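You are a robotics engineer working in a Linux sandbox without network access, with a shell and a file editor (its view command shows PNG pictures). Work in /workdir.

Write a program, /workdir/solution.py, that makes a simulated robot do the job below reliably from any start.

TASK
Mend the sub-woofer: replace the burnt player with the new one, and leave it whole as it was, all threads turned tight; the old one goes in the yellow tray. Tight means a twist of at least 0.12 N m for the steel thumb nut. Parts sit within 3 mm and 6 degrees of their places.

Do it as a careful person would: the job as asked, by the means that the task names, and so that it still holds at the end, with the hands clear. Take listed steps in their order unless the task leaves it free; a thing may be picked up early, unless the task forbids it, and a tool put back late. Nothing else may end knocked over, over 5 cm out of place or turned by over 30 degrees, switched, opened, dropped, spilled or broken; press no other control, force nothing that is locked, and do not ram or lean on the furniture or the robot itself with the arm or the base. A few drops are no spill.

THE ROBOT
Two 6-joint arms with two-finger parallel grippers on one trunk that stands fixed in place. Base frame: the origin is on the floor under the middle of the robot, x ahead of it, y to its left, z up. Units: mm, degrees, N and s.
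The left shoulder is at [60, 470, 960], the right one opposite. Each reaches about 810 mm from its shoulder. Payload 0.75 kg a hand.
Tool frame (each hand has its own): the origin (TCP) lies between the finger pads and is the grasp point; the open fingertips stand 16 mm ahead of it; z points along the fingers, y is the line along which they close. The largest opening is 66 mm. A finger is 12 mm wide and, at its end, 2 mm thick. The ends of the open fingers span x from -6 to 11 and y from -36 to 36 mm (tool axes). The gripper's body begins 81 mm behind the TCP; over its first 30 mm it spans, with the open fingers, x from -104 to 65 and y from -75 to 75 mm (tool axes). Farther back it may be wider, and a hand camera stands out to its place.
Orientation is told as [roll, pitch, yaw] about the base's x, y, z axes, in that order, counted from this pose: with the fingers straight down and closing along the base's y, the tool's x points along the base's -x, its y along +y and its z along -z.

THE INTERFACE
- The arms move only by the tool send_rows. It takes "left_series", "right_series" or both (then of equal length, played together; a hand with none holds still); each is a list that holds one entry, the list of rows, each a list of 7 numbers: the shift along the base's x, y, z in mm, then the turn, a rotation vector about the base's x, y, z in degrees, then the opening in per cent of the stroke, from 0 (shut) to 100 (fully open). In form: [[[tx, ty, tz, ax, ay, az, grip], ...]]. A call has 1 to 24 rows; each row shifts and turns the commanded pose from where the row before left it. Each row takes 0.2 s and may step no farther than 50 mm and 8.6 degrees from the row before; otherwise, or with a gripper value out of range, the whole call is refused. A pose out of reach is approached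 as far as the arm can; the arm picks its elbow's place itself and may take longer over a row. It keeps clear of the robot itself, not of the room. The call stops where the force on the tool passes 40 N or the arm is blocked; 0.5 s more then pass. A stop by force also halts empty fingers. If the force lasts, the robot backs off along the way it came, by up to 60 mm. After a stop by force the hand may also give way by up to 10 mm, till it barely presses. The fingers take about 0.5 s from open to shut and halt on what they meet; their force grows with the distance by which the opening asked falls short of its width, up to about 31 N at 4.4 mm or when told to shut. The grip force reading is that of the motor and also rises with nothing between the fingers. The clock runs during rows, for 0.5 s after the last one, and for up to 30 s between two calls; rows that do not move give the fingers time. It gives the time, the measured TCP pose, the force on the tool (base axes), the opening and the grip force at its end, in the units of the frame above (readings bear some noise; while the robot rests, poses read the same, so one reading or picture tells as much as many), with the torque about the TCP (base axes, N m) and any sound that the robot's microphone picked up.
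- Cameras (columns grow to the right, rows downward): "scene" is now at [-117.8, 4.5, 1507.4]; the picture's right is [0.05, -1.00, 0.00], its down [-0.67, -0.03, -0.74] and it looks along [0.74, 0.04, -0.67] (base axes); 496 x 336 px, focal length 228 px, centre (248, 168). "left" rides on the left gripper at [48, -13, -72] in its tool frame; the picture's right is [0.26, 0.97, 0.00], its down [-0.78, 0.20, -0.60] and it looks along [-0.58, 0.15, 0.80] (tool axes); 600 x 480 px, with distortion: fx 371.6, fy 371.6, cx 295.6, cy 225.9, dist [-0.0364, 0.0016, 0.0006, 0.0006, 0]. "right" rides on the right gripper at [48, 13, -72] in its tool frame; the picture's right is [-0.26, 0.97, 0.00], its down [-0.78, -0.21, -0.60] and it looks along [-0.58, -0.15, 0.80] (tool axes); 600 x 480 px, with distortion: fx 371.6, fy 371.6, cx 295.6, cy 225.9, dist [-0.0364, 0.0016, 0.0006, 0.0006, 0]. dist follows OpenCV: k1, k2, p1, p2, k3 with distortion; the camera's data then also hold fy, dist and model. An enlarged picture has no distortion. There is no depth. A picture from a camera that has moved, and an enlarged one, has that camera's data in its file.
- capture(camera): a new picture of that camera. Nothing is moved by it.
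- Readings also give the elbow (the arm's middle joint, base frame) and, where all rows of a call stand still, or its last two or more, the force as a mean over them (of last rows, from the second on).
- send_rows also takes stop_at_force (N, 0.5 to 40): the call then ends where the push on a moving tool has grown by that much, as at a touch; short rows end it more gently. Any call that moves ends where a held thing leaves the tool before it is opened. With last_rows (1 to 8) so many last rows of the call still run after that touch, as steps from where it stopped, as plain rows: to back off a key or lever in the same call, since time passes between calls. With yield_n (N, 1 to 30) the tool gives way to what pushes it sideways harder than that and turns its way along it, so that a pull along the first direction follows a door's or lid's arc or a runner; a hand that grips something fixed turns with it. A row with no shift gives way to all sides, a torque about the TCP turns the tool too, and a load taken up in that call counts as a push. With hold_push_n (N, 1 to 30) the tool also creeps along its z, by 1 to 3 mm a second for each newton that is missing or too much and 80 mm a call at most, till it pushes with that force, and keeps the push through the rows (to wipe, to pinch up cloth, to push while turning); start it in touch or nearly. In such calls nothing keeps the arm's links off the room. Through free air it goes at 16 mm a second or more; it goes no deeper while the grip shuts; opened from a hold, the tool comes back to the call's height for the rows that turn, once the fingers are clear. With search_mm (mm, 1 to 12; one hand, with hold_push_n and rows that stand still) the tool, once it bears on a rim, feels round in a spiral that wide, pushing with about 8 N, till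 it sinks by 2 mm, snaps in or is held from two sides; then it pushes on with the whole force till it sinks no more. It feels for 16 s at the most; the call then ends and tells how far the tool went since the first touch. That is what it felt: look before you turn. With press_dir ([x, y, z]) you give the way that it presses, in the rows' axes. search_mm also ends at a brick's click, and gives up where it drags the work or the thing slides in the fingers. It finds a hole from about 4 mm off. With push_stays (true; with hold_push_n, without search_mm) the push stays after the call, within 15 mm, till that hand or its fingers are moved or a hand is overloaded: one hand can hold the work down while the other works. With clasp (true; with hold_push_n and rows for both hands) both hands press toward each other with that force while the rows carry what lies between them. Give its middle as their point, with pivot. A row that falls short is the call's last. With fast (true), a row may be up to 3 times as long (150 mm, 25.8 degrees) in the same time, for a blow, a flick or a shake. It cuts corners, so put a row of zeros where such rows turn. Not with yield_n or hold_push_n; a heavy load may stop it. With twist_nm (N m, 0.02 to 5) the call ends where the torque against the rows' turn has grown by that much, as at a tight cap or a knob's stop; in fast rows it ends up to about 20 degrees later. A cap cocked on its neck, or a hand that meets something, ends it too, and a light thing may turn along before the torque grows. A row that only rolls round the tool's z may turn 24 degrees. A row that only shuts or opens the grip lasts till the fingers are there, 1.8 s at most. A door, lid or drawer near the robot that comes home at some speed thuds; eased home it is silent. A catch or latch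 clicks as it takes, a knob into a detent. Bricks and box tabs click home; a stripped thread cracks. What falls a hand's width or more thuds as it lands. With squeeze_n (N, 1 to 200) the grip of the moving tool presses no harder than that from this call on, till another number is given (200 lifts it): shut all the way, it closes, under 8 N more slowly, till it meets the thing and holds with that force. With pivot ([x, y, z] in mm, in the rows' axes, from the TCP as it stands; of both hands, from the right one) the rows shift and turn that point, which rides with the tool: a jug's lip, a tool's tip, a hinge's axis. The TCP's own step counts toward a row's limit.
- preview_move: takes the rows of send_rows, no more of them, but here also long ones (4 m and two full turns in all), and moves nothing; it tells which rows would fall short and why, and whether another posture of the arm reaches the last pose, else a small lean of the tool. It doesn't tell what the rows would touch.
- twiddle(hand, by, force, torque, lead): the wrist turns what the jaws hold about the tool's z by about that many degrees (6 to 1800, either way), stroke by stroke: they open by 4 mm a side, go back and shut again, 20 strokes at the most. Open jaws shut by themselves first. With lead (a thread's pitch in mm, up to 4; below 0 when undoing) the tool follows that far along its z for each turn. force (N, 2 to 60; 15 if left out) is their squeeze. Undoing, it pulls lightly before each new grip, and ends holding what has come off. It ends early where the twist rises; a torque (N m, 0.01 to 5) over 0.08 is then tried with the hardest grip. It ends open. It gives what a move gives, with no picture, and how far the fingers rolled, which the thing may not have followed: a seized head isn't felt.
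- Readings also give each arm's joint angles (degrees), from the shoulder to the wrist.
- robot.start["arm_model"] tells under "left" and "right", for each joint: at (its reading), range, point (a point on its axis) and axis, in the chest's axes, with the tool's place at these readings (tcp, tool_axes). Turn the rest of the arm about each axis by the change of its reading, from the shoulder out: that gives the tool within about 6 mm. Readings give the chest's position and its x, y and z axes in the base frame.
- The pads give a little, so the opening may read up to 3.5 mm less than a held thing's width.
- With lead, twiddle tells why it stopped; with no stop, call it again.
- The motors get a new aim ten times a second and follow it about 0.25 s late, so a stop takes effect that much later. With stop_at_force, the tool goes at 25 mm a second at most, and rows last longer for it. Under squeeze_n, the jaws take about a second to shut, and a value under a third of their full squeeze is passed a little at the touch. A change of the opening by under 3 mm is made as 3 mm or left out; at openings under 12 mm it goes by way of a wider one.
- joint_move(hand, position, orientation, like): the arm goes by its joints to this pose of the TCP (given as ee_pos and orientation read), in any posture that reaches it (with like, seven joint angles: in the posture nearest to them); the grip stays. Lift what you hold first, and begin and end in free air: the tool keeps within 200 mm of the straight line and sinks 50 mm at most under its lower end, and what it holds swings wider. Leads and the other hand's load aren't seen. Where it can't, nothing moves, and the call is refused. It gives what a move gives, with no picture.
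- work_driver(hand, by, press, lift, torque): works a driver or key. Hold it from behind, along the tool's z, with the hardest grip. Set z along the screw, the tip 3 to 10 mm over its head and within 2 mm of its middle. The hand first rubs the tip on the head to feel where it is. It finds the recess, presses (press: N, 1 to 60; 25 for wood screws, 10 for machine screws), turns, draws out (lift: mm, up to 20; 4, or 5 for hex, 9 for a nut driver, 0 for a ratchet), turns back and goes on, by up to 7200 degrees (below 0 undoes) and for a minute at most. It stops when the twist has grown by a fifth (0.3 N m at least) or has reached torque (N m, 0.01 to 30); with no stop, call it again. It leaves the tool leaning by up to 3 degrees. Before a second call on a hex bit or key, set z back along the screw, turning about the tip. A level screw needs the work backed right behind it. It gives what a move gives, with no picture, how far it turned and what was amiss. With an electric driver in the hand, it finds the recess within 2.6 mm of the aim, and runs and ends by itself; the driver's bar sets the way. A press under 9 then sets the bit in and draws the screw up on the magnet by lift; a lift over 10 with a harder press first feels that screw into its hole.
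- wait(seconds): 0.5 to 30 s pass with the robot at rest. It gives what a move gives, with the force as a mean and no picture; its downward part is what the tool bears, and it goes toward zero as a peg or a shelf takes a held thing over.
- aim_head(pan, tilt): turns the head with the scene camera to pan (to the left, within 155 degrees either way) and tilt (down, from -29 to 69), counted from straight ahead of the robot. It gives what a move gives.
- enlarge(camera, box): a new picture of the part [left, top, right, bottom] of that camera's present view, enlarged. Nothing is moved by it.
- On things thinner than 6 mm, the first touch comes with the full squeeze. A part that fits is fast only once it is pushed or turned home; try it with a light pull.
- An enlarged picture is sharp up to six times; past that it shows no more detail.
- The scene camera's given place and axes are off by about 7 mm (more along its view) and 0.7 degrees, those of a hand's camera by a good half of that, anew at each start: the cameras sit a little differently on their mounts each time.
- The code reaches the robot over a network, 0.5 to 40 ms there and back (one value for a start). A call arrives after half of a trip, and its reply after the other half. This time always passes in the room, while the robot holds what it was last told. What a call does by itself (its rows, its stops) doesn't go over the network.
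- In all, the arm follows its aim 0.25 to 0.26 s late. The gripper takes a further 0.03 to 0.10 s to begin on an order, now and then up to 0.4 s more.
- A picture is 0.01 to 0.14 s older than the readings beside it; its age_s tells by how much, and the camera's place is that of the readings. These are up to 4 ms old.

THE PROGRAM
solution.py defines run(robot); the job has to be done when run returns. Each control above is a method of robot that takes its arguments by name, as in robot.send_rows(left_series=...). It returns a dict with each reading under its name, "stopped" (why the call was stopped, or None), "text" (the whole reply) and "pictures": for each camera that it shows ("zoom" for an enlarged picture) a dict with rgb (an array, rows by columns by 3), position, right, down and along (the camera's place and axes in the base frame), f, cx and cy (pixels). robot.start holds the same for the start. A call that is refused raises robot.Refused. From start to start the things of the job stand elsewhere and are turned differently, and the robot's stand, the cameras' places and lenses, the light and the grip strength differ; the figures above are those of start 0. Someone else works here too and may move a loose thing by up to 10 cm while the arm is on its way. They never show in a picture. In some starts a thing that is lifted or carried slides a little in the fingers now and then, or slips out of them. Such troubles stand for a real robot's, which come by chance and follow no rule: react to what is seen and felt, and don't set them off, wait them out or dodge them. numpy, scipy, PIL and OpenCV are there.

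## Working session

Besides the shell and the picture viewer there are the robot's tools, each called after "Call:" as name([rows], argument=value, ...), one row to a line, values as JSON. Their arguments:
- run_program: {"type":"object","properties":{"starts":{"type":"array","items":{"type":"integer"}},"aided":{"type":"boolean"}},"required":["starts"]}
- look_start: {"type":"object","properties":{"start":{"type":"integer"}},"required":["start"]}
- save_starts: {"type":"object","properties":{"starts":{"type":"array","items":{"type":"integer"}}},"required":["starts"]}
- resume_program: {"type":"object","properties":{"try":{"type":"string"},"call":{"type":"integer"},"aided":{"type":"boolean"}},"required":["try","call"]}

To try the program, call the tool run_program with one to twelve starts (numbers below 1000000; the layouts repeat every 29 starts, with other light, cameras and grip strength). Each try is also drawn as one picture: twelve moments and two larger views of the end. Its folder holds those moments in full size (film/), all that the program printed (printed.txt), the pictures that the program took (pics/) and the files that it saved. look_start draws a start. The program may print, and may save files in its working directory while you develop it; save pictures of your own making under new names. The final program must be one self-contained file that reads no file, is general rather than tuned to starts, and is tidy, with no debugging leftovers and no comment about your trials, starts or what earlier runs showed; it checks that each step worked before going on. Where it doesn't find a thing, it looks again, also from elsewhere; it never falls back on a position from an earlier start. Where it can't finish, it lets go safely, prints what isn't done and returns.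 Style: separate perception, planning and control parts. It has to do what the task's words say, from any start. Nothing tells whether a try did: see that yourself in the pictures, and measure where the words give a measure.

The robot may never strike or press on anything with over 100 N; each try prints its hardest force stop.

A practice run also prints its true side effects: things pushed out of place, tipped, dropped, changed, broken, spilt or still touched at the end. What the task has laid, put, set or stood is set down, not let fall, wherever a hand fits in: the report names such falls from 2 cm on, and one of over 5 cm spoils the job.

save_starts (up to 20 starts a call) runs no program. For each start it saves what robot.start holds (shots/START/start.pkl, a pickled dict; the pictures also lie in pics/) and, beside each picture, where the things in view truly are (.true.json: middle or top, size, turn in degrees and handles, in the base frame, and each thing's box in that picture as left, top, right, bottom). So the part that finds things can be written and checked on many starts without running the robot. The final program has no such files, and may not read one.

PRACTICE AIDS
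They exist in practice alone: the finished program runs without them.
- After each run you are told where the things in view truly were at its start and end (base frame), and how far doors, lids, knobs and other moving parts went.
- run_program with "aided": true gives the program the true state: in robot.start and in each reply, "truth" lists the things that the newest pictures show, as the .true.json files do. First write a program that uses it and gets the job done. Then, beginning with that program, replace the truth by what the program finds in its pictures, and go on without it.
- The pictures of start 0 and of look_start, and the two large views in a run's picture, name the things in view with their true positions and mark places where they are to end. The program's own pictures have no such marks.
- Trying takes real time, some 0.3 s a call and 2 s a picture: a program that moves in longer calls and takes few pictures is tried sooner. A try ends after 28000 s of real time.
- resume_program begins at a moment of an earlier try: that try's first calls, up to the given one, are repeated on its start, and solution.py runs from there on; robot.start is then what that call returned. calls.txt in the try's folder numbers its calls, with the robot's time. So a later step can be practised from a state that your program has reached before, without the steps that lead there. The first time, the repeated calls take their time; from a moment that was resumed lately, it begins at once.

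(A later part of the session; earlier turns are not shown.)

Call:
run_program(starts=[58,59,61,63,64,67,69,70,71,72,75,82], aided=true)

```text
start 58: the program ran to its end; ended at 1825 s after 1145 calls; force stops 0; side effects: none; picture: runs/051_start58/film.png
truly, at the start (base frame, mm): new player middle [597.0, -63.0, 756.0], turned 128.0 degrees; sub-woofer face panel middle [495.0, 100.0, 870.0], turned -90.0 degrees; black control knob middle [419.0, 138.0, 890.0], turned -90.0 degrees; black control knob middle [455.0, 138.0, 890.0], turned -90.0 degrees; black control knob middle [491.0, 138.0, 890.0], turned -90.0 degrees; burnt player middle [465.0, 62.0, 866.0], turned -90.0 degrees; yellow tray top [383.0, -103.0, 744.0], turned 105.0 degrees; small sub-woofer middle [495.0, 100.0, 817.0], turned -90.0 degrees; yellow tray middle [383.0, -103.0, 751.0], turned 105.0 degrees
truly, at the end (base frame, mm): new player middle [462.0, 75.0, 866.0], turned -96.0 degrees; clamp frame middle [462.0, 76.0, 861.0], turned -96.0 degrees; sub-woofer face panel middle [496.0, 109.0, 870.0], turned -96.0 degrees; black control knob middle [460.0, 152.0, 890.0], turned -100.0 degrees; black control knob middle [496.0, 148.0, 890.0], turned -96.0 degrees; burnt player middle [382.0, -101.0, 760.0], turned -165.0 degrees; yellow tray top [383.0, -103.0, 744.0], turned 105.0 degrees; yellow audio lead middle [383.0, 652.0, 742.0]; rear right speaker middle [575.0, 475.0, 792.0], turned -90.0 degrees
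1145 sx END

start 59: the program ran to its end; ended at 1816 s after 1167 calls; force stops 0; side effects: sub cabinet was pushed out of place; picture: runs/051_start59/film.png
truly, at the start (base frame, mm): new player middle [567.0, -188.0, 756.0], turned 73.0 degrees; clamp frame middle [415.0, -88.0, 861.0], turned -90.0 degrees; sub-woofer face panel middle [445.0, -50.0, 870.0], turned -90.0 degrees; black control knob middle [369.0, -12.0, 890.0], turned -90.0 degrees; black control knob middle [405.0, -12.0, 890.0], turned -90.0 degrees; black control knob middle [441.0, -12.0, 890.0], turned -90.0 degrees; burnt player middle [415.0, -88.0, 866.0], turned -90.0 degrees; yellow tray top [405.0, -205.0, 744.0], turned 178.0 degrees; small sub-woofer middle [445.0, -50.0, 817.0], turned -90.0 degrees; rear right speaker middle [525.0, 325.0, 792.0], turned -90.0 degrees; yellow tray middle [405.0, -205.0, 751.0], turned 178.0 degrees; sub-woofer leaflet middle [716.0, 114.0, 873.0], turned -101.0 degrees; front right speaker middle [525.0, 420.0, 792.0], turned -90.0 degrees
truly, at the end (base frame, mm): new player middle [333.0, -15.0, 866.0], turned -82.0 degrees; clamp frame middle [334.0, -15.0, 861.0], turned -81.0 degrees; sub-woofer face panel middle [357.0, 26.0, 871.0], turned -82.0 degrees; black control knob middle [536.0, 184.0, 747.0], turned -114.0 degrees; black control knob middle [488.0, 200.0, 747.0], turned -169.0 degrees; black control knob middle [519.0, 209.0, 747.0], turned 1.0 degrees; burnt player middle [401.0, -207.0, 760.0], turned -92.0 degrees; yellow tray top [405.0, -205.0, 744.0], turned 178.0 degrees; small sub-woofer middle [357.0, 26.0, 817.0], turned -82.0 degrees; rear right speaker middle [525.0, 325.0, 792.0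], turned -90.0 degrees; yellow tray middle [405.0, -205.0, 751.0], turned 178.0 degrees
1161 s15   ** MISHAP the face panel is not where it was expected ['come_down', 'follow', 'send']
  File "solution.py", line 792, in resting
    return [thing for thing in (self.woofer, *self.parts) if thing is not but and thing.pose is not None
                                                                                  ^^^^^^^^^^
  File "solution.py", line 698, in pose
    return self.local if self.carrier is None else self.carrier.pose @ self.local
                                                   ~~~~~~~~~~~~~~~~~~^~~~~~~~~~~~
ValueError: matmul: Input operand 1 does not have enough dimensions (has 0, gufunc core with signature (n?,k),(k,m?)->(n?,m?) requires 1)

start 61: the program ran to its end; ended at 1936 s after 1212 calls; force stops 0; side effects: none; picture: runs/051_start61/film.png
truly, at the start (base frame, mm): new player middle [504.0, 4.0, 756.0], turned -113.0 degrees; clamp frame middle [365.0, 112.0, 861.0], turned -90.0 degrees; sub-woofer face panel middle [395.0, 150.0, 870.0], turned -90.0 degrees; black control knob middle [319.0, 188.0, 890.0], turned -90.0 degrees; black control knob middle [355.0, 188.0, 890.0], turned -90.0 degrees; black control knob middle [391.0, 188.0, 890.0], turned -90.0 degrees; burnt player middle [365.0, 112.0, 866.0], turned -90.0 degrees; yellow tray top [325.0, -16.0, 744.0], turned -100.0 degrees; yellow tray middle [325.0, -16.0, 751.0], turned -100.0 degrees; small sub-woofer middle [395.0, 150.0, 817.0], turned -90.0 degrees
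truly, at the end (base frame, mm): new player middle [367.0, 110.0, 866.0], turned -90.0 degrees; clamp frame middle [366.0, 110.0, 861.0], turned -90.0 degrees; sub-woofer face panel middle [397.0, 148.0, 870.0], turned -90.0 degrees; black control knob middle [321.0, 186.0, 890.0], turned -90.0 degrees; black control knob middle [357.0, 186.0, 890.0], turned -90.0 degrees; black control knob middle [393.0, 186.0, 890.0], turned -91.0 degrees; burnt player middle [321.0, -17.0, 760.0], turned 169.0 degrees; yellow tray top [325.0, -16.0, 744.0], turned -100.0 degrees; rear right speaker middle [475.0, 525.0, 792.0], turned -90.0 degrees; front right speaker middle [475.0, 620.0, 792.0], turned -90.0 degrees; small sub-woofer middle [397.0, 148.0, 817.0], turned -90.0 degrees; yellow audio lead middle [282.0, 703.0, 742.0]
1001 s15   ** MISHAP the face panel is not where it was expected ['pick', 'grasp', 'confirm']
1212 sx END

start 63: the program ran to its end; ended at 2060 s after 1293 calls; force stops 0; side effects: none; picture: runs/051_start63/film.png
truly, at the start (base frame, mm): new player middle [528.0, -114.0, 756.0], turned 152.0 degrees; sub-woofer face panel middle [445.0, 50.0, 870.0], turned -90.0 degrees; black control knob middle [369.0, 88.0, 890.0], turned -90.0 degrees; black control knob middle [405.0, 88.0, 890.0], turned -90.0 degrees; black control knob middle [441.0, 88.0, 890.0], turned -90.0 degrees; burnt player middle [415.0, 12.0, 866.0], turned -90.0 degrees; yellow tray top [383.0, -112.0, 744.0], turned -4.0 degrees; small sub-woofer middle [445.0, 50.0, 817.0], turned -90.0 degrees; yellow tray middle [383.0, -112.0, 751.0], turned -4.0 degrees
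truly, at the end (base frame, mm): new player middle [409.0, 24.0, 866.0], turned -96.0 degrees; clamp frame middle [408.0, 25.0, 861.0], turned -96.0 degrees; sub-woofer face panel middle [443.0, 59.0, 870.0], turned -96.0 degrees; black control knob middle [407.0, 101.0, 890.0], turned -97.0 degrees; black control knob middle [443.0, 97.0, 890.0], turned -96.0 degrees; burnt player middle [383.0, -112.0, 760.0], turned -94.0 degrees; yellow tray top [383.0, -112.0, 744.0], turned -4.0 degrees; yellow audio lead middle [332.0, 603.0, 742.0]; rear right speaker middle [525.0, 425.0, 792.0], turned -90.0 degrees; front right speaker middle [525.0, 520.0, 792.0], turned -90.0 degrees; red audio lead middle [405.0, 615.0, 743.0]
573 s11   ** MISHAP the clamp frame does not sit in its place ['attempt', 'insert', 'check_seat']
1119 s15   ** MISHAP the face panel is not where it was expected ['pick', 'grasp', 'confirm']
1293 sx END

start 64: the program ran to its end; ended at 1928 s after 1187 calls; force stops 0; side effects: none; picture: runs/051_start64/film.png
truly, at the start (base frame, mm): new player middle [496.0, -46.0, 756.0], turned -176.0 degrees; sub-woofer face panel middle [445.0, 100.0, 870.0], turned -90.0 degrees; black control knob middle [369.0, 138.0, 890.0], turned -90.0 degrees; black control knob middle [405.0, 138.0, 890.0], turned -90.0 degrees; burnt player middle [415.0, 62.0, 866.0], turned -90.0 degrees; yellow tray top [363.0, -86.0, 744.0], turned -121.0 degrees; yellow tray middle [363.0, -86.0, 751.0], turned -121.0 degrees; small sub-woofer middle [445.0, 100.0, 817.0], turned -90.0 degrees; rear right speaker middle [525.0, 475.0, 792.0], turned -90.0 degrees; sub-woofer leaflet middle [718.0, 199.0, 873.0], turned -98.0 degrees
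truly, at the end (base frame, mm): new player middle [411.0, 68.0, 866.0], turned -94.0 degrees; clamp frame middle [410.0, 68.0, 861.0], turned -94.0 degrees; sub-woofer face panel middle [444.0, 103.0, 870.0], turned -94.0 degrees; black control knob middle [371.0, 146.0, 890.0], turned -96.0 degrees; black control knob middle [407.0, 144.0, 890.0], turned -94.0 degrees; black control knob middle [442.0, 141.0, 890.0], turned -95.0 degrees; burnt player middle [362.0, -89.0, 760.0], turned 163.0 degrees; yellow tray top [363.0, -86.0, 744.0], turned -121.0 degrees; rear right speaker middle [525.0, 475.0, 792.0], turned -90.0 degrees; yellow audio lead middle [333.0, 652.0, 742.0]; front right speaker middle [525.0, 570.0, 792.0], turned -90.0 degrees; red audio lead middle [405.0, 665.0, 743.0]
1187 sx END

start 67: the program ran to its end; ended at 2050 s after 1307 calls; force stops 0; side effects: none; picture: runs/051_start67/film.png
truly, at the start (base frame, mm): new player middle [481.0, -124.0, 756.0], turned -123.0 degrees; sub-woofer face panel middle [495.0, 100.0, 870.0], turned -90.0 degrees; black control knob middle [419.0, 138.0, 890.0], turned -90.0 degrees; black control knob middle [455.0, 138.0, 890.0], turned -90.0 degrees; black control knob middle [491.0, 138.0, 890.0], turned -90.0 degrees; burnt player middle [465.0, 62.0, 866.0], turned -90.0 degrees; yellow tray top [335.0, -75.0, 744.0], turned -99.0 degrees; small sub-woofer middle [495.0, 100.0, 817.0], turned -90.0 degrees; yellow tray middle [335.0, -75.0, 751.0], turned -99.0 degrees; rear right speaker middle [575.0, 475.0, 792.0], turned -90.0 degrees; sub-woofer leaflet middle [770.0, 239.0, 873.0], turned -91.0 degrees
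truly, at the end (base frame, mm): new player middle [461.0, 74.0, 866.0], turned -96.0 degrees; clamp frame middle [462.0, 74.0, 861.0], turned -96.0 degrees; sub-woofer face panel middle [496.0, 108.0, 870.0], turned -96.0 degrees; black control knob middle [424.0, 153.0, 890.0], turned -81.0 degrees; black control knob middle [460.0, 150.0, 890.0], turned -120.0 degrees; black control knob middle [496.0, 146.0, 890.0], turned -95.0 degrees; burnt player middle [336.0, -76.0, 760.0], turned 170.0 degrees; yellow tray top [335.0, -75.0, 744.0], turned -99.0 degrees; yellow audio lead middle [383.0, 652.0, 742.0]; rear right speaker middle [575.0, 475.0, 792.0], turned -90.0 degrees
284 s5   ** MISHAP the face panel does not come off ['bring', 'unplug', 'lift']
291 s5   ** MISHAP the sub-woofer is not where it was expected ['grasp', 'confirm', 'sight']
1199 s18   ** MISHAP the knob 3 is not where it was expected ['bring', 'pick', 'grasp']
1307 sx END

start 69: the program ran to its end; ended at 1914 s after 1231 calls; force stops 0; side effects: none; picture: runs/051_start69/film.png
truly, at the start (base frame, mm): new player middle [390.0, 305.0, 756.0], turned 7.0 degrees; sub-woofer face panel middle [495.0, 150.0, 870.0], turned -90.0 degrees; black control knob middle [419.0, 188.0, 890.0], turned -90.0 degrees; black control knob middle [455.0, 188.0, 890.0], turned -90.0 degrees; black control knob middle [491.0, 188.0, 890.0], turned -90.0 degrees; burnt player middle [465.0, 112.0, 866.0], turned -90.0 degrees; yellow tray top [397.0, -15.0, 744.0], turned -111.0 degrees; yellow tray middle [397.0, -15.0, 751.0], turned -111.0 degrees; small sub-woofer middle [495.0, 150.0, 817.0], turned -90.0 degrees; rear right speaker middle [575.0, 525.0, 792.0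], turned -90.0 degrees; front right speaker middle [575.0, 620.0, 792.0], turned -90.0 degrees
truly, at the end (base frame, mm): new player middle [468.0, 107.0, 866.0], turned -88.0 degrees; clamp frame middle [468.0, 107.0, 861.0], turned -88.0 degrees; sub-woofer face panel middle [497.0, 146.0, 870.0], turned -88.0 degrees; black control knob middle [420.0, 181.0, 890.0], turned -89.0 degrees; black control knob middle [456.0, 182.0, 890.0], turned -88.0 degrees; black control knob middle [492.0, 183.0, 890.0], turned -90.0 degrees; burnt player middle [393.0, -14.0, 760.0], turned 159.0 degrees; yellow tray top [397.0, -15.0, 744.0], turned -111.0 degrees
1231 sx END

start 70: the program ran to its end; ended at 1913 s after 1217 calls; force stops 0; side effects: none; picture: runs/051_start70/film.png
truly, at the start (base frame, mm): new player middle [308.0, 212.0, 756.0], turned 142.0 degrees; clamp frame middle [365.0, 12.0, 861.0], turned -90.0 degrees; sub-woofer face panel middle [395.0, 50.0, 870.0], turned -90.0 degrees; black control knob middle [319.0, 88.0, 890.0], turned -90.0 degrees; black control knob middle [355.0, 88.0, 890.0], turned -90.0 degrees; black control knob middle [391.0, 88.0, 890.0], turned -90.0 degrees; burnt player middle [365.0, 12.0, 866.0], turned -90.0 degrees; yellow tray top [373.0, -155.0, 744.0], turned -142.0 degrees; small sub-woofer middle [395.0, 50.0, 817.0], turned -90.0 degrees; yellow tray middle [373.0, -155.0, 751.0], turned -142.0 degrees; rear right speaker middle [475.0, 425.0, 792.0], turned -90.0 degrees; sub-woofer leaflet middle [687.0, 248.0, 873.0], turned -95.0 degrees
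truly, at the end (base frame, mm): new player middle [365.0, 8.0, 866.0], turned -87.0 degrees; clamp frame middle [365.0, 8.0, 861.0], turned -87.0 degrees; sub-woofer face panel middle [393.0, 47.0, 870.0], turned -86.0 degrees; black control knob middle [315.0, 81.0, 890.0], turned -86.0 degrees; black control knob middle [351.0, 83.0, 890.0], turned -87.0 degrees; black control knob middle [387.0, 85.0, 890.0], turned -86.0 degrees; burnt player middle [372.0, -156.0, 760.0], turned -52.0 degrees; yellow tray top [373.0, -155.0, 744.0], turned -142.0 degrees; rear right speaker middle [475.0, 425.0, 792.0], turned -90.0 degrees; front right speaker middle [475.0, 520.0, 792.0], turned -90.0 degrees; yellow audio lead middle [282.0, 603.0, 742.0]; red audio lead middle [355.0, 615.0, 743.0]; test player middle [475.0, 633.0, 777.0], turned -90.0 degrees; yellow jack plug middle [264.0, 714.0, 746.0], turned -178.0 degrees; purple jack plug middle [230.0, 714.0, 746.0], turned -180.0 degrees
71 s1   ** MISHAP the new player is not where it was expected ['come_down', 'follow', 'send']
1217 sx END

start 71: the program ran to its end; ended at 2070 s after 1348 calls; force stops 0; side effects: none; picture: runs/051_start71/film.png
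truly, at the start (base frame, mm): new player middle [313.0, 151.0, 756.0], turned 76.0 degrees; sub-woofer face panel middle [445.0, 0.0, 870.0], turned -90.0 degrees; black control knob middle [369.0, 38.0, 890.0], turned -90.0 degrees; black control knob middle [405.0, 38.0, 890.0], turned -90.0 degrees; black control knob middle [441.0, 38.0, 890.0], turned -90.0 degrees; burnt player middle [415.0, -38.0, 866.0], turned -90.0 degrees; yellow tray top [355.0, -202.0, 744.0], turned 134.0 degrees; small sub-woofer middle [445.0, 0.0, 817.0], turned -90.0 degrees; yellow tray middle [355.0, -202.0, 751.0], turned 134.0 degrees
truly, at the end (base frame, mm): new player middle [417.0, -42.0, 866.0], turned -85.0 degrees; clamp frame middle [417.0, -42.0, 861.0], turned -85.0 degrees; sub-woofer face panel middle [444.0, -2.0, 870.0], turned -85.0 degrees; black control knob middle [366.0, 30.0, 890.0], turned -87.0 degrees; black control knob middle [402.0, 33.0, 890.0], turned -85.0 degrees; black control knob middle [437.0, 36.0, 890.0], turned -86.0 degrees; burnt player middle [354.0, -201.0, 760.0], turned -136.0 degrees; yellow tray top [355.0, -202.0, 744.0], turned 134.0 degrees; yellow audio lead middle [333.0, 552.0, 742.0]; red audio lead middle [405.0, 565.0, 743.0]; front right speaker middle [525.0, 470.0, 792.0], turned -90.0 degrees; rear right speaker middle [525.0, 375.0, 792.0], turned -90.0 degrees; purple jack plug middle [280.0, 664.0, 746.0], turned -180.0 degrees; yellow jack plug middle [315.0, 663.0, 746.0], turned -178.0 degrees; yellow tray middle [355.0, -202.0, 751.0], turned 134.0 degrees; yellow jack plug middle [350.0, 663.0, 746.0], turned -1.0 degrees
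1348 sx END

start 72: the program ran to its end; ended at 1973 s after 1303 calls; force stops 0; side effects: none; picture: runs/051_start72/film.png
truly, at the start (base frame, mm): new player middle [524.0, -43.0, 756.0], turned -144.0 degrees; clamp frame middle [515.0, 112.0, 861.0], turned -90.0 degrees; sub-woofer face panel middle [545.0, 150.0, 870.0], turned -90.0 degrees; black control knob middle [469.0, 188.0, 890.0], turned -90.0 degrees; black control knob middle [505.0, 188.0, 890.0], turned -90.0 degrees; black control knob middle [541.0, 188.0, 890.0], turned -90.0 degrees; burnt player middle [515.0, 112.0, 866.0], turned -90.0 degrees; yellow tray top [382.0, -22.0, 744.0], turned 85.0 degrees; yellow tray middle [382.0, -22.0, 751.0], turned 85.0 degrees; small sub-woofer middle [545.0, 150.0, 817.0], turned -90.0 degrees
truly, at the end (base frame, mm): new player middle [519.0, 108.0, 866.0], turned -87.0 degrees; clamp frame middle [518.0, 108.0, 861.0], turned -87.0 degrees; sub-woofer face panel middle [547.0, 147.0, 870.0], turned -87.0 degrees; black control knob middle [469.0, 181.0, 890.0], turned -86.0 degrees; black control knob middle [505.0, 183.0, 890.0], turned -88.0 degrees; black control knob middle [541.0, 185.0, 890.0], turned -92.0 degrees; burnt player middle [380.0, -24.0, 760.0], turned 175.0 degrees; yellow tray top [382.0, -22.0, 744.0], turned 85.0 degrees
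1201 s18   ** MISHAP the knob 3 is not where it was expected ['pick', 'grasp', 'confirm']
1303 sx END

start 75: the program ran to its end; ended at 1852 s after 1190 calls; force stops 0; side effects: none; picture: runs/051_start75/film.png
truly, at the start (base frame, mm): new player middle [301.0, 18.0, 756.0], turned -92.0 degrees; clamp frame middle [365.0, 112.0, 861.0], turned -90.0 degrees; sub-woofer face panel middle [395.0, 150.0, 870.0], turned -90.0 degrees; black control knob middle [319.0, 188.0, 890.0], turned -90.0 degrees; black control knob middle [355.0, 188.0, 890.0], turned -90.0 degrees; black control knob middle [391.0, 188.0, 890.0], turned -90.0 degrees; burnt player middle [365.0, 112.0, 866.0], turned -90.0 degrees; yellow tray top [361.0, -67.0, 744.0], turned 3.0 degrees; yellow tray middle [361.0, -67.0, 751.0], turned 3.0 degrees; small sub-woofer middle [395.0, 150.0, 817.0], turned -90.0 degrees; rear right speaker middle [475.0, 525.0, 792.0], turned -90.0 degrees; sub-woofer leaflet middle [682.0, 285.0, 873.0], turned -82.0 degrees
truly, at the end (base frame, mm): new player middle [372.0, 101.0, 866.0], turned -89.0 degrees; clamp frame middle [371.0, 101.0, 861.0], turned -89.0 degrees; steel thumb nut middle [319.0, 99.0, 870.0], turned -82.0 degrees; steel thumb nut middle [425.0, 101.0, 870.0], turned 180.0 degrees; sub-woofer face panel middle [401.0, 139.0, 870.0], turned -89.0 degrees; black control knob middle [325.0, 176.0, 890.0], turned -90.0 degrees; black control knob middle [361.0, 176.0, 890.0], turned -89.0 degrees; black control knob middle [397.0, 177.0, 890.0], turned -89.0 degrees; burnt player middle [356.0, -68.0, 760.0], turned -103.0 degrees; yellow tray top [361.0, -67.0, 744.0], turned 3.0 degrees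; rear right speaker middle [475.0, 525.0, 792.0], turned -90.0 degrees; front right speaker middle [475.0, 620.0, 792.0], turned -90.0 degrees; small sub-woofer middle [401.0, 139.0, 817.0], turned -89.0 degrees; yellow audio lead middle [282.0, 703.0, 742.0]
1190 sx END

start 82: the program ran to its end; ended at 1876 s after 1203 calls; force stops 0; side effects: none; picture: runs/051_start82/film.png
truly, at the start (base frame, mm): new player middle [500.0, -54.0, 756.0], turned 34.0 degrees; clamp frame middle [365.0, 62.0, 861.0], turned -90.0 degrees; sub-woofer face panel middle [395.0, 100.0, 870.0], turned -90.0 degrees; black control knob middle [319.0, 138.0, 890.0], turned -90.0 degrees; black control knob middle [355.0, 138.0, 890.0], turned -90.0 degrees; black control knob middle [391.0, 138.0, 890.0], turned -90.0 degrees; burnt player middle [365.0, 62.0, 866.0], turned -90.0 degrees; yellow tray top [340.0, -92.0, 744.0], turned 93.0 degrees; yellow tray middle [340.0, -92.0, 751.0], turned 93.0 degrees; small sub-woofer middle [395.0, 100.0, 817.0], turned -90.0 degrees
truly, at the end (base frame, mm): new player middle [365.0, 50.0, 866.0], turned -88.0 degrees; clamp frame middle [365.0, 50.0, 861.0], turned -88.0 degrees; steel thumb nut middle [313.0, 48.0, 870.0], turned -62.0 degrees; steel thumb nut middle [419.0, 51.0, 870.0], turned -118.0 degrees; sub-woofer face panel middle [395.0, 88.0, 870.0], turned -88.0 degrees; black control knob middle [353.0, 125.0, 890.0], turned -89.0 degrees; black control knob middle [389.0, 126.0, 890.0], turned -88.0 degrees; burnt player middle [340.0, -94.0, 760.0], turned -178.0 degrees; yellow tray top [340.0, -92.0, 744.0], turned 93.0 degrees; rear right speaker middle [475.0, 475.0, 792.0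], turned -90.0 degrees; front right speaker middle [475.0, 570.0, 792.0], turned -90.0 degrees; yellow audio lead middle [283.0, 652.0, 742.0]; red audio lead middle [355.0, 665.0, 743.0]
1203 sx END
```

```bash
cd /workdir && ls && wc -l src/* && ls runs 2>/dev/null | tail -20
```

```text
__pycache__
dev.py
exp
mk.sh
old
pics
runs
shots
solution.py
src
start0
tools
view
vis0.py
   102 src/a_geometry.py
   419 src/b_vision.py
   135 src/c_shapes.py
   139 src/d_world.py
   141 src/e_model.py
    50 src/f_ground.py
   325 src/g_plan.py
   284 src/h_hand.py
   268 src/i_eyes.py
   265 src/j_skills.py
   184 src/k_job.py
  2312 total
050_start39
050_start40
050_start41
050_start43
050_start45
050_start47
050_start50
050_start54
051_start58
051_start59
051_start61
051_start63
051_start64
051_start67
051_start69
051_start70
051_start71
051_start72
051_start75
051_start82
```

```bash
cd /workdir && cat src/k_job.py
```

```text
# ======================================================================================
# The job
# ======================================================================================

ATTEMPTS = 8


class Job:
    def __init__(self, robot):
        arms = {side: Kinematics(robot.start, side) for side in ("left", "right")}
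        calibration = Calibration(arms, shift(z=TABLE_GUESS))
        self.bench = Bench(calibration)
        self.hands = {side: Hand(robot, side, calibration) for side in arms}
        self.eyes = Eyes(robot, self.bench, self.hands, calibration)
        self.planner = Planner(self.bench, arms)
        self.skills = Skills(self.bench, self.hands, self.eyes, self.planner)
        self.home = None

    def steps(self):
        bench = self.bench
        first, second = bench.nuts
        return [("find the things", self.survey, ()),
                ("bring the sub-woofer within reach", self.make_room, ()),
                *[(f"pull off {knob.name}", self.park, (knob,)) for knob in bench.knobs],
                ("lift off the face panel", self.park, (bench.panel,)),
                *[(f"undo {nut.name}", self.remove_nut, (nut, rest)) for nut, rest in zip(bench.nuts, NUT_RESTS)],
                ("lift off the clamp frame", self.remove_frame, ()),
                ("put the burnt player in the tray", self.discard, ()),
                ("put in the new player", self.insert, (bench.new,)),
                ("put back the clamp frame", self.insert, (bench.frame,)),
                (f"screw on {first.name}", self.screw_on, (first, False)),
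                (f"screw on and tighten {second.name}", self.screw_on, (second, True)),
                (f"tighten {first.name}", self.screw_on, (first, True)),
                ("press the face panel home", self.push_on, (bench.panel, (12, 0, 32))),
                *[(f"press {knob.name} home", self.push_on, (knob, knob.height * UP)) for knob in bench.knobs],
                ("slide the sub-woofer back", self.slide_back, ())]

    def attempt(self, step, *arguments):
        """Does a step; after a mishap it backs off, looks for what has gone, and tries again."""
        trouble = None
        for _ in range(ATTEMPTS):
            try:
                if trouble:
                    for hand in self.hands.values():
                        hand.withdraw()
                if isinstance(trouble, Lost):
                    self.eyes.find_again(trouble.part)
                return step(*arguments)
            except Mishap as mishap:
                trouble = mishap
        raise trouble

    def give_up(self):
        """Sets down what is held, and takes the hands clear."""
        for hand in self.hands.values():
            with suppress(Mishap):
                hand.withdraw()
                if hand.load:
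                    self.skills.put_aside(hand.load)
            with suppress(Mishap):
                hand.retire()

    # ---- the steps

    def survey(self):
        self.eyes.survey()
        self.home = self.bench.woofer.pose

    def make_room(self):
        woofer = self.bench.woofer
        self.eyes.review(woofer.pose[:3, 3])
        for slack in np.linspace(EASY_SLACK, LEAST_SLACK + 12, 4):
            with suppress(NoRoom):
                place = self.unhindered(lambda: self.planner.working_place(slack))
                return self.skills.slide(place) if norm(gap(place, woofer.pose)) > 5 else None
        raise NoRoom("the sub-woofer can't be brought within reach")

    def unhindered(self, plan):
        """Books places by a plan. If only the new player stands in its way, that is moved aside."""
        new = self.bench.new
        self.planner.booked.clear()
        with suppress(NoRoom):
            return plan()
        place, new.local = new.local, None
        try:
            result = plan()
        finally:
            new.local = place
        spots = self.planner.free_spots(new, range(0, 360, 30), 20, 20)
        self.lay(new, None, spots, [max(350 - norm(gap(spot, self.bench.woofer.pose)[:2]), 0) / 3 for spot in spots])
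        return result

    def lay(self, part, base, places, prices=0., loosen=None):
        hand, target = self.skills.bring(part, lambda: base.pose @ np.array(places) if base else places, prices, loosen)
        self.skills.set_down(hand, base, target)
        return hand

    def park(self, part):
        """Pulls a push fit off and lays it on the table, leaving room for the face panel."""
        def book():
            return [self.planner.book(other) for other in dict.fromkeys((self.bench.panel, part))][-1]

        if not self.bench.on_table(part):
            self.eyes.review(self.unhindered(book)[:3, 3])
            self.lay(part, None, [self.unhindered(book)], loosen=self.skills.unplug)

    def remove_nut(self, nut, rest):
        places = [shift(*rest, DECK) @ spin(angle) for angle in (-90, 90)]
        self.lay(nut, self.bench.woofer, places, loosen=self.skills.unscrew)

    def remove_frame(self):
        if not self.bench.on_table(self.bench.frame):
            self.lay(self.bench.frame, self.bench.woofer, FRAME_RESTS)

    def discard(self):
        old, tray, angles = self.bench.old, self.bench.tray, grid((0, 180), (0, -15, 15, -30, 30))
        self.eyes.review(tray.pose[:3, 3])
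        hand = self.lay(old, tray, [shift(z=TRAY_FLOOR) @ spin(angle) for angle in angles.sum(1)], np.abs(angles[:, 1]))
        self.eyes.locate(hand, tray)
        corners = apply(inv(tray.pose) @ old.pose, np.concatenate(old.shape.corners))
        if (np.abs(corners[:, :2]) > tray.half + 5).any():
            raise Mishap("the burnt player is not in the tray")

    def insert(self, part):
        if not part.seated:
            places = [part.seat @ spin(angle) for angle in range(0, 360, part.period)]
            hand = self.skills.mate(part, places, part.depth, 2)
            self.skills.release(hand, self.bench.woofer)
            self.check_seat(hand, part)

    def push_on(self, part, spot):
        """Presses a push fit home: in the grip, and if that is not enough, with the fingertips on a spot."""
        self.park(part)  # where an earlier attempt has gone wrong
        if part is self.bench.panel:  # it hides the sub-woofer from the hand that carries it
            self.eyes.inspect(self.skills.call_hand(self.planner.worker))
        hand = self.skills.mate(part, [part.seat], part.depth, 5)
        home = hand.press(26)
        self.skills.release(hand, self.bench.woofer)
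        self.check_seat(hand, part)
        if not home and not self.skills.push_home(hand, part, spot):
            raise Mishap(f"the {part.name} does not go home")

    def check_seat(self, hand, part):
        if part is self.bench.panel:
            self.bench.seat(part)
        self.eyes.confirm(hand, part)
        error = self.bench.off_seat(part)
        if norm(error[:2]) > 3 or abs(error[2]) > 5 or part.period and abs(wrap(error[5], part.period)) > 5:
            raise Mishap(f"the {part.name} does not sit in its place")
        self.bench.seat(part)

    def screw_on(self, nut, tight):
        skills = self.skills
        if nut.seated:
            leg = self.planner.leg(nut, [nut.pose])
            hand, hold = skills.call_hand(leg.side), leg.grasp
            skills.grasp(hand, nut, spin(-STROKE_TURN / 2) @ hold)
            hand.ease()
        else:
            hand, hold = skills.start_nut(nut)
        if nut.proud:
            skills.spin_nut(hand, nut, hold, -nut.proud / THREAD_PITCH)
        if tight:
            skills.tighten(hand, nut, hold)
        skills.let_go(hand, nut)

    def slide_back(self):
        if norm(gap(self.home, self.bench.woofer.pose)) > 15:
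            self.eyes.review(self.home[:3, 3])
            self.skills.slide(self.home)
        for hand in self.hands.values():
            hand.retire()


def run(robot):
    job = Job(robot)
    steps = job.steps()
    for index, (_, step, arguments) in enumerate(steps):
        try:
            job.attempt(step, *arguments)
        except Mishap as mishap:
            job.give_up()
            print(f"Stopped, as {mishap}. Not done: {'; '.join(name for name, _, _ in steps[index:])}.")
            return
```

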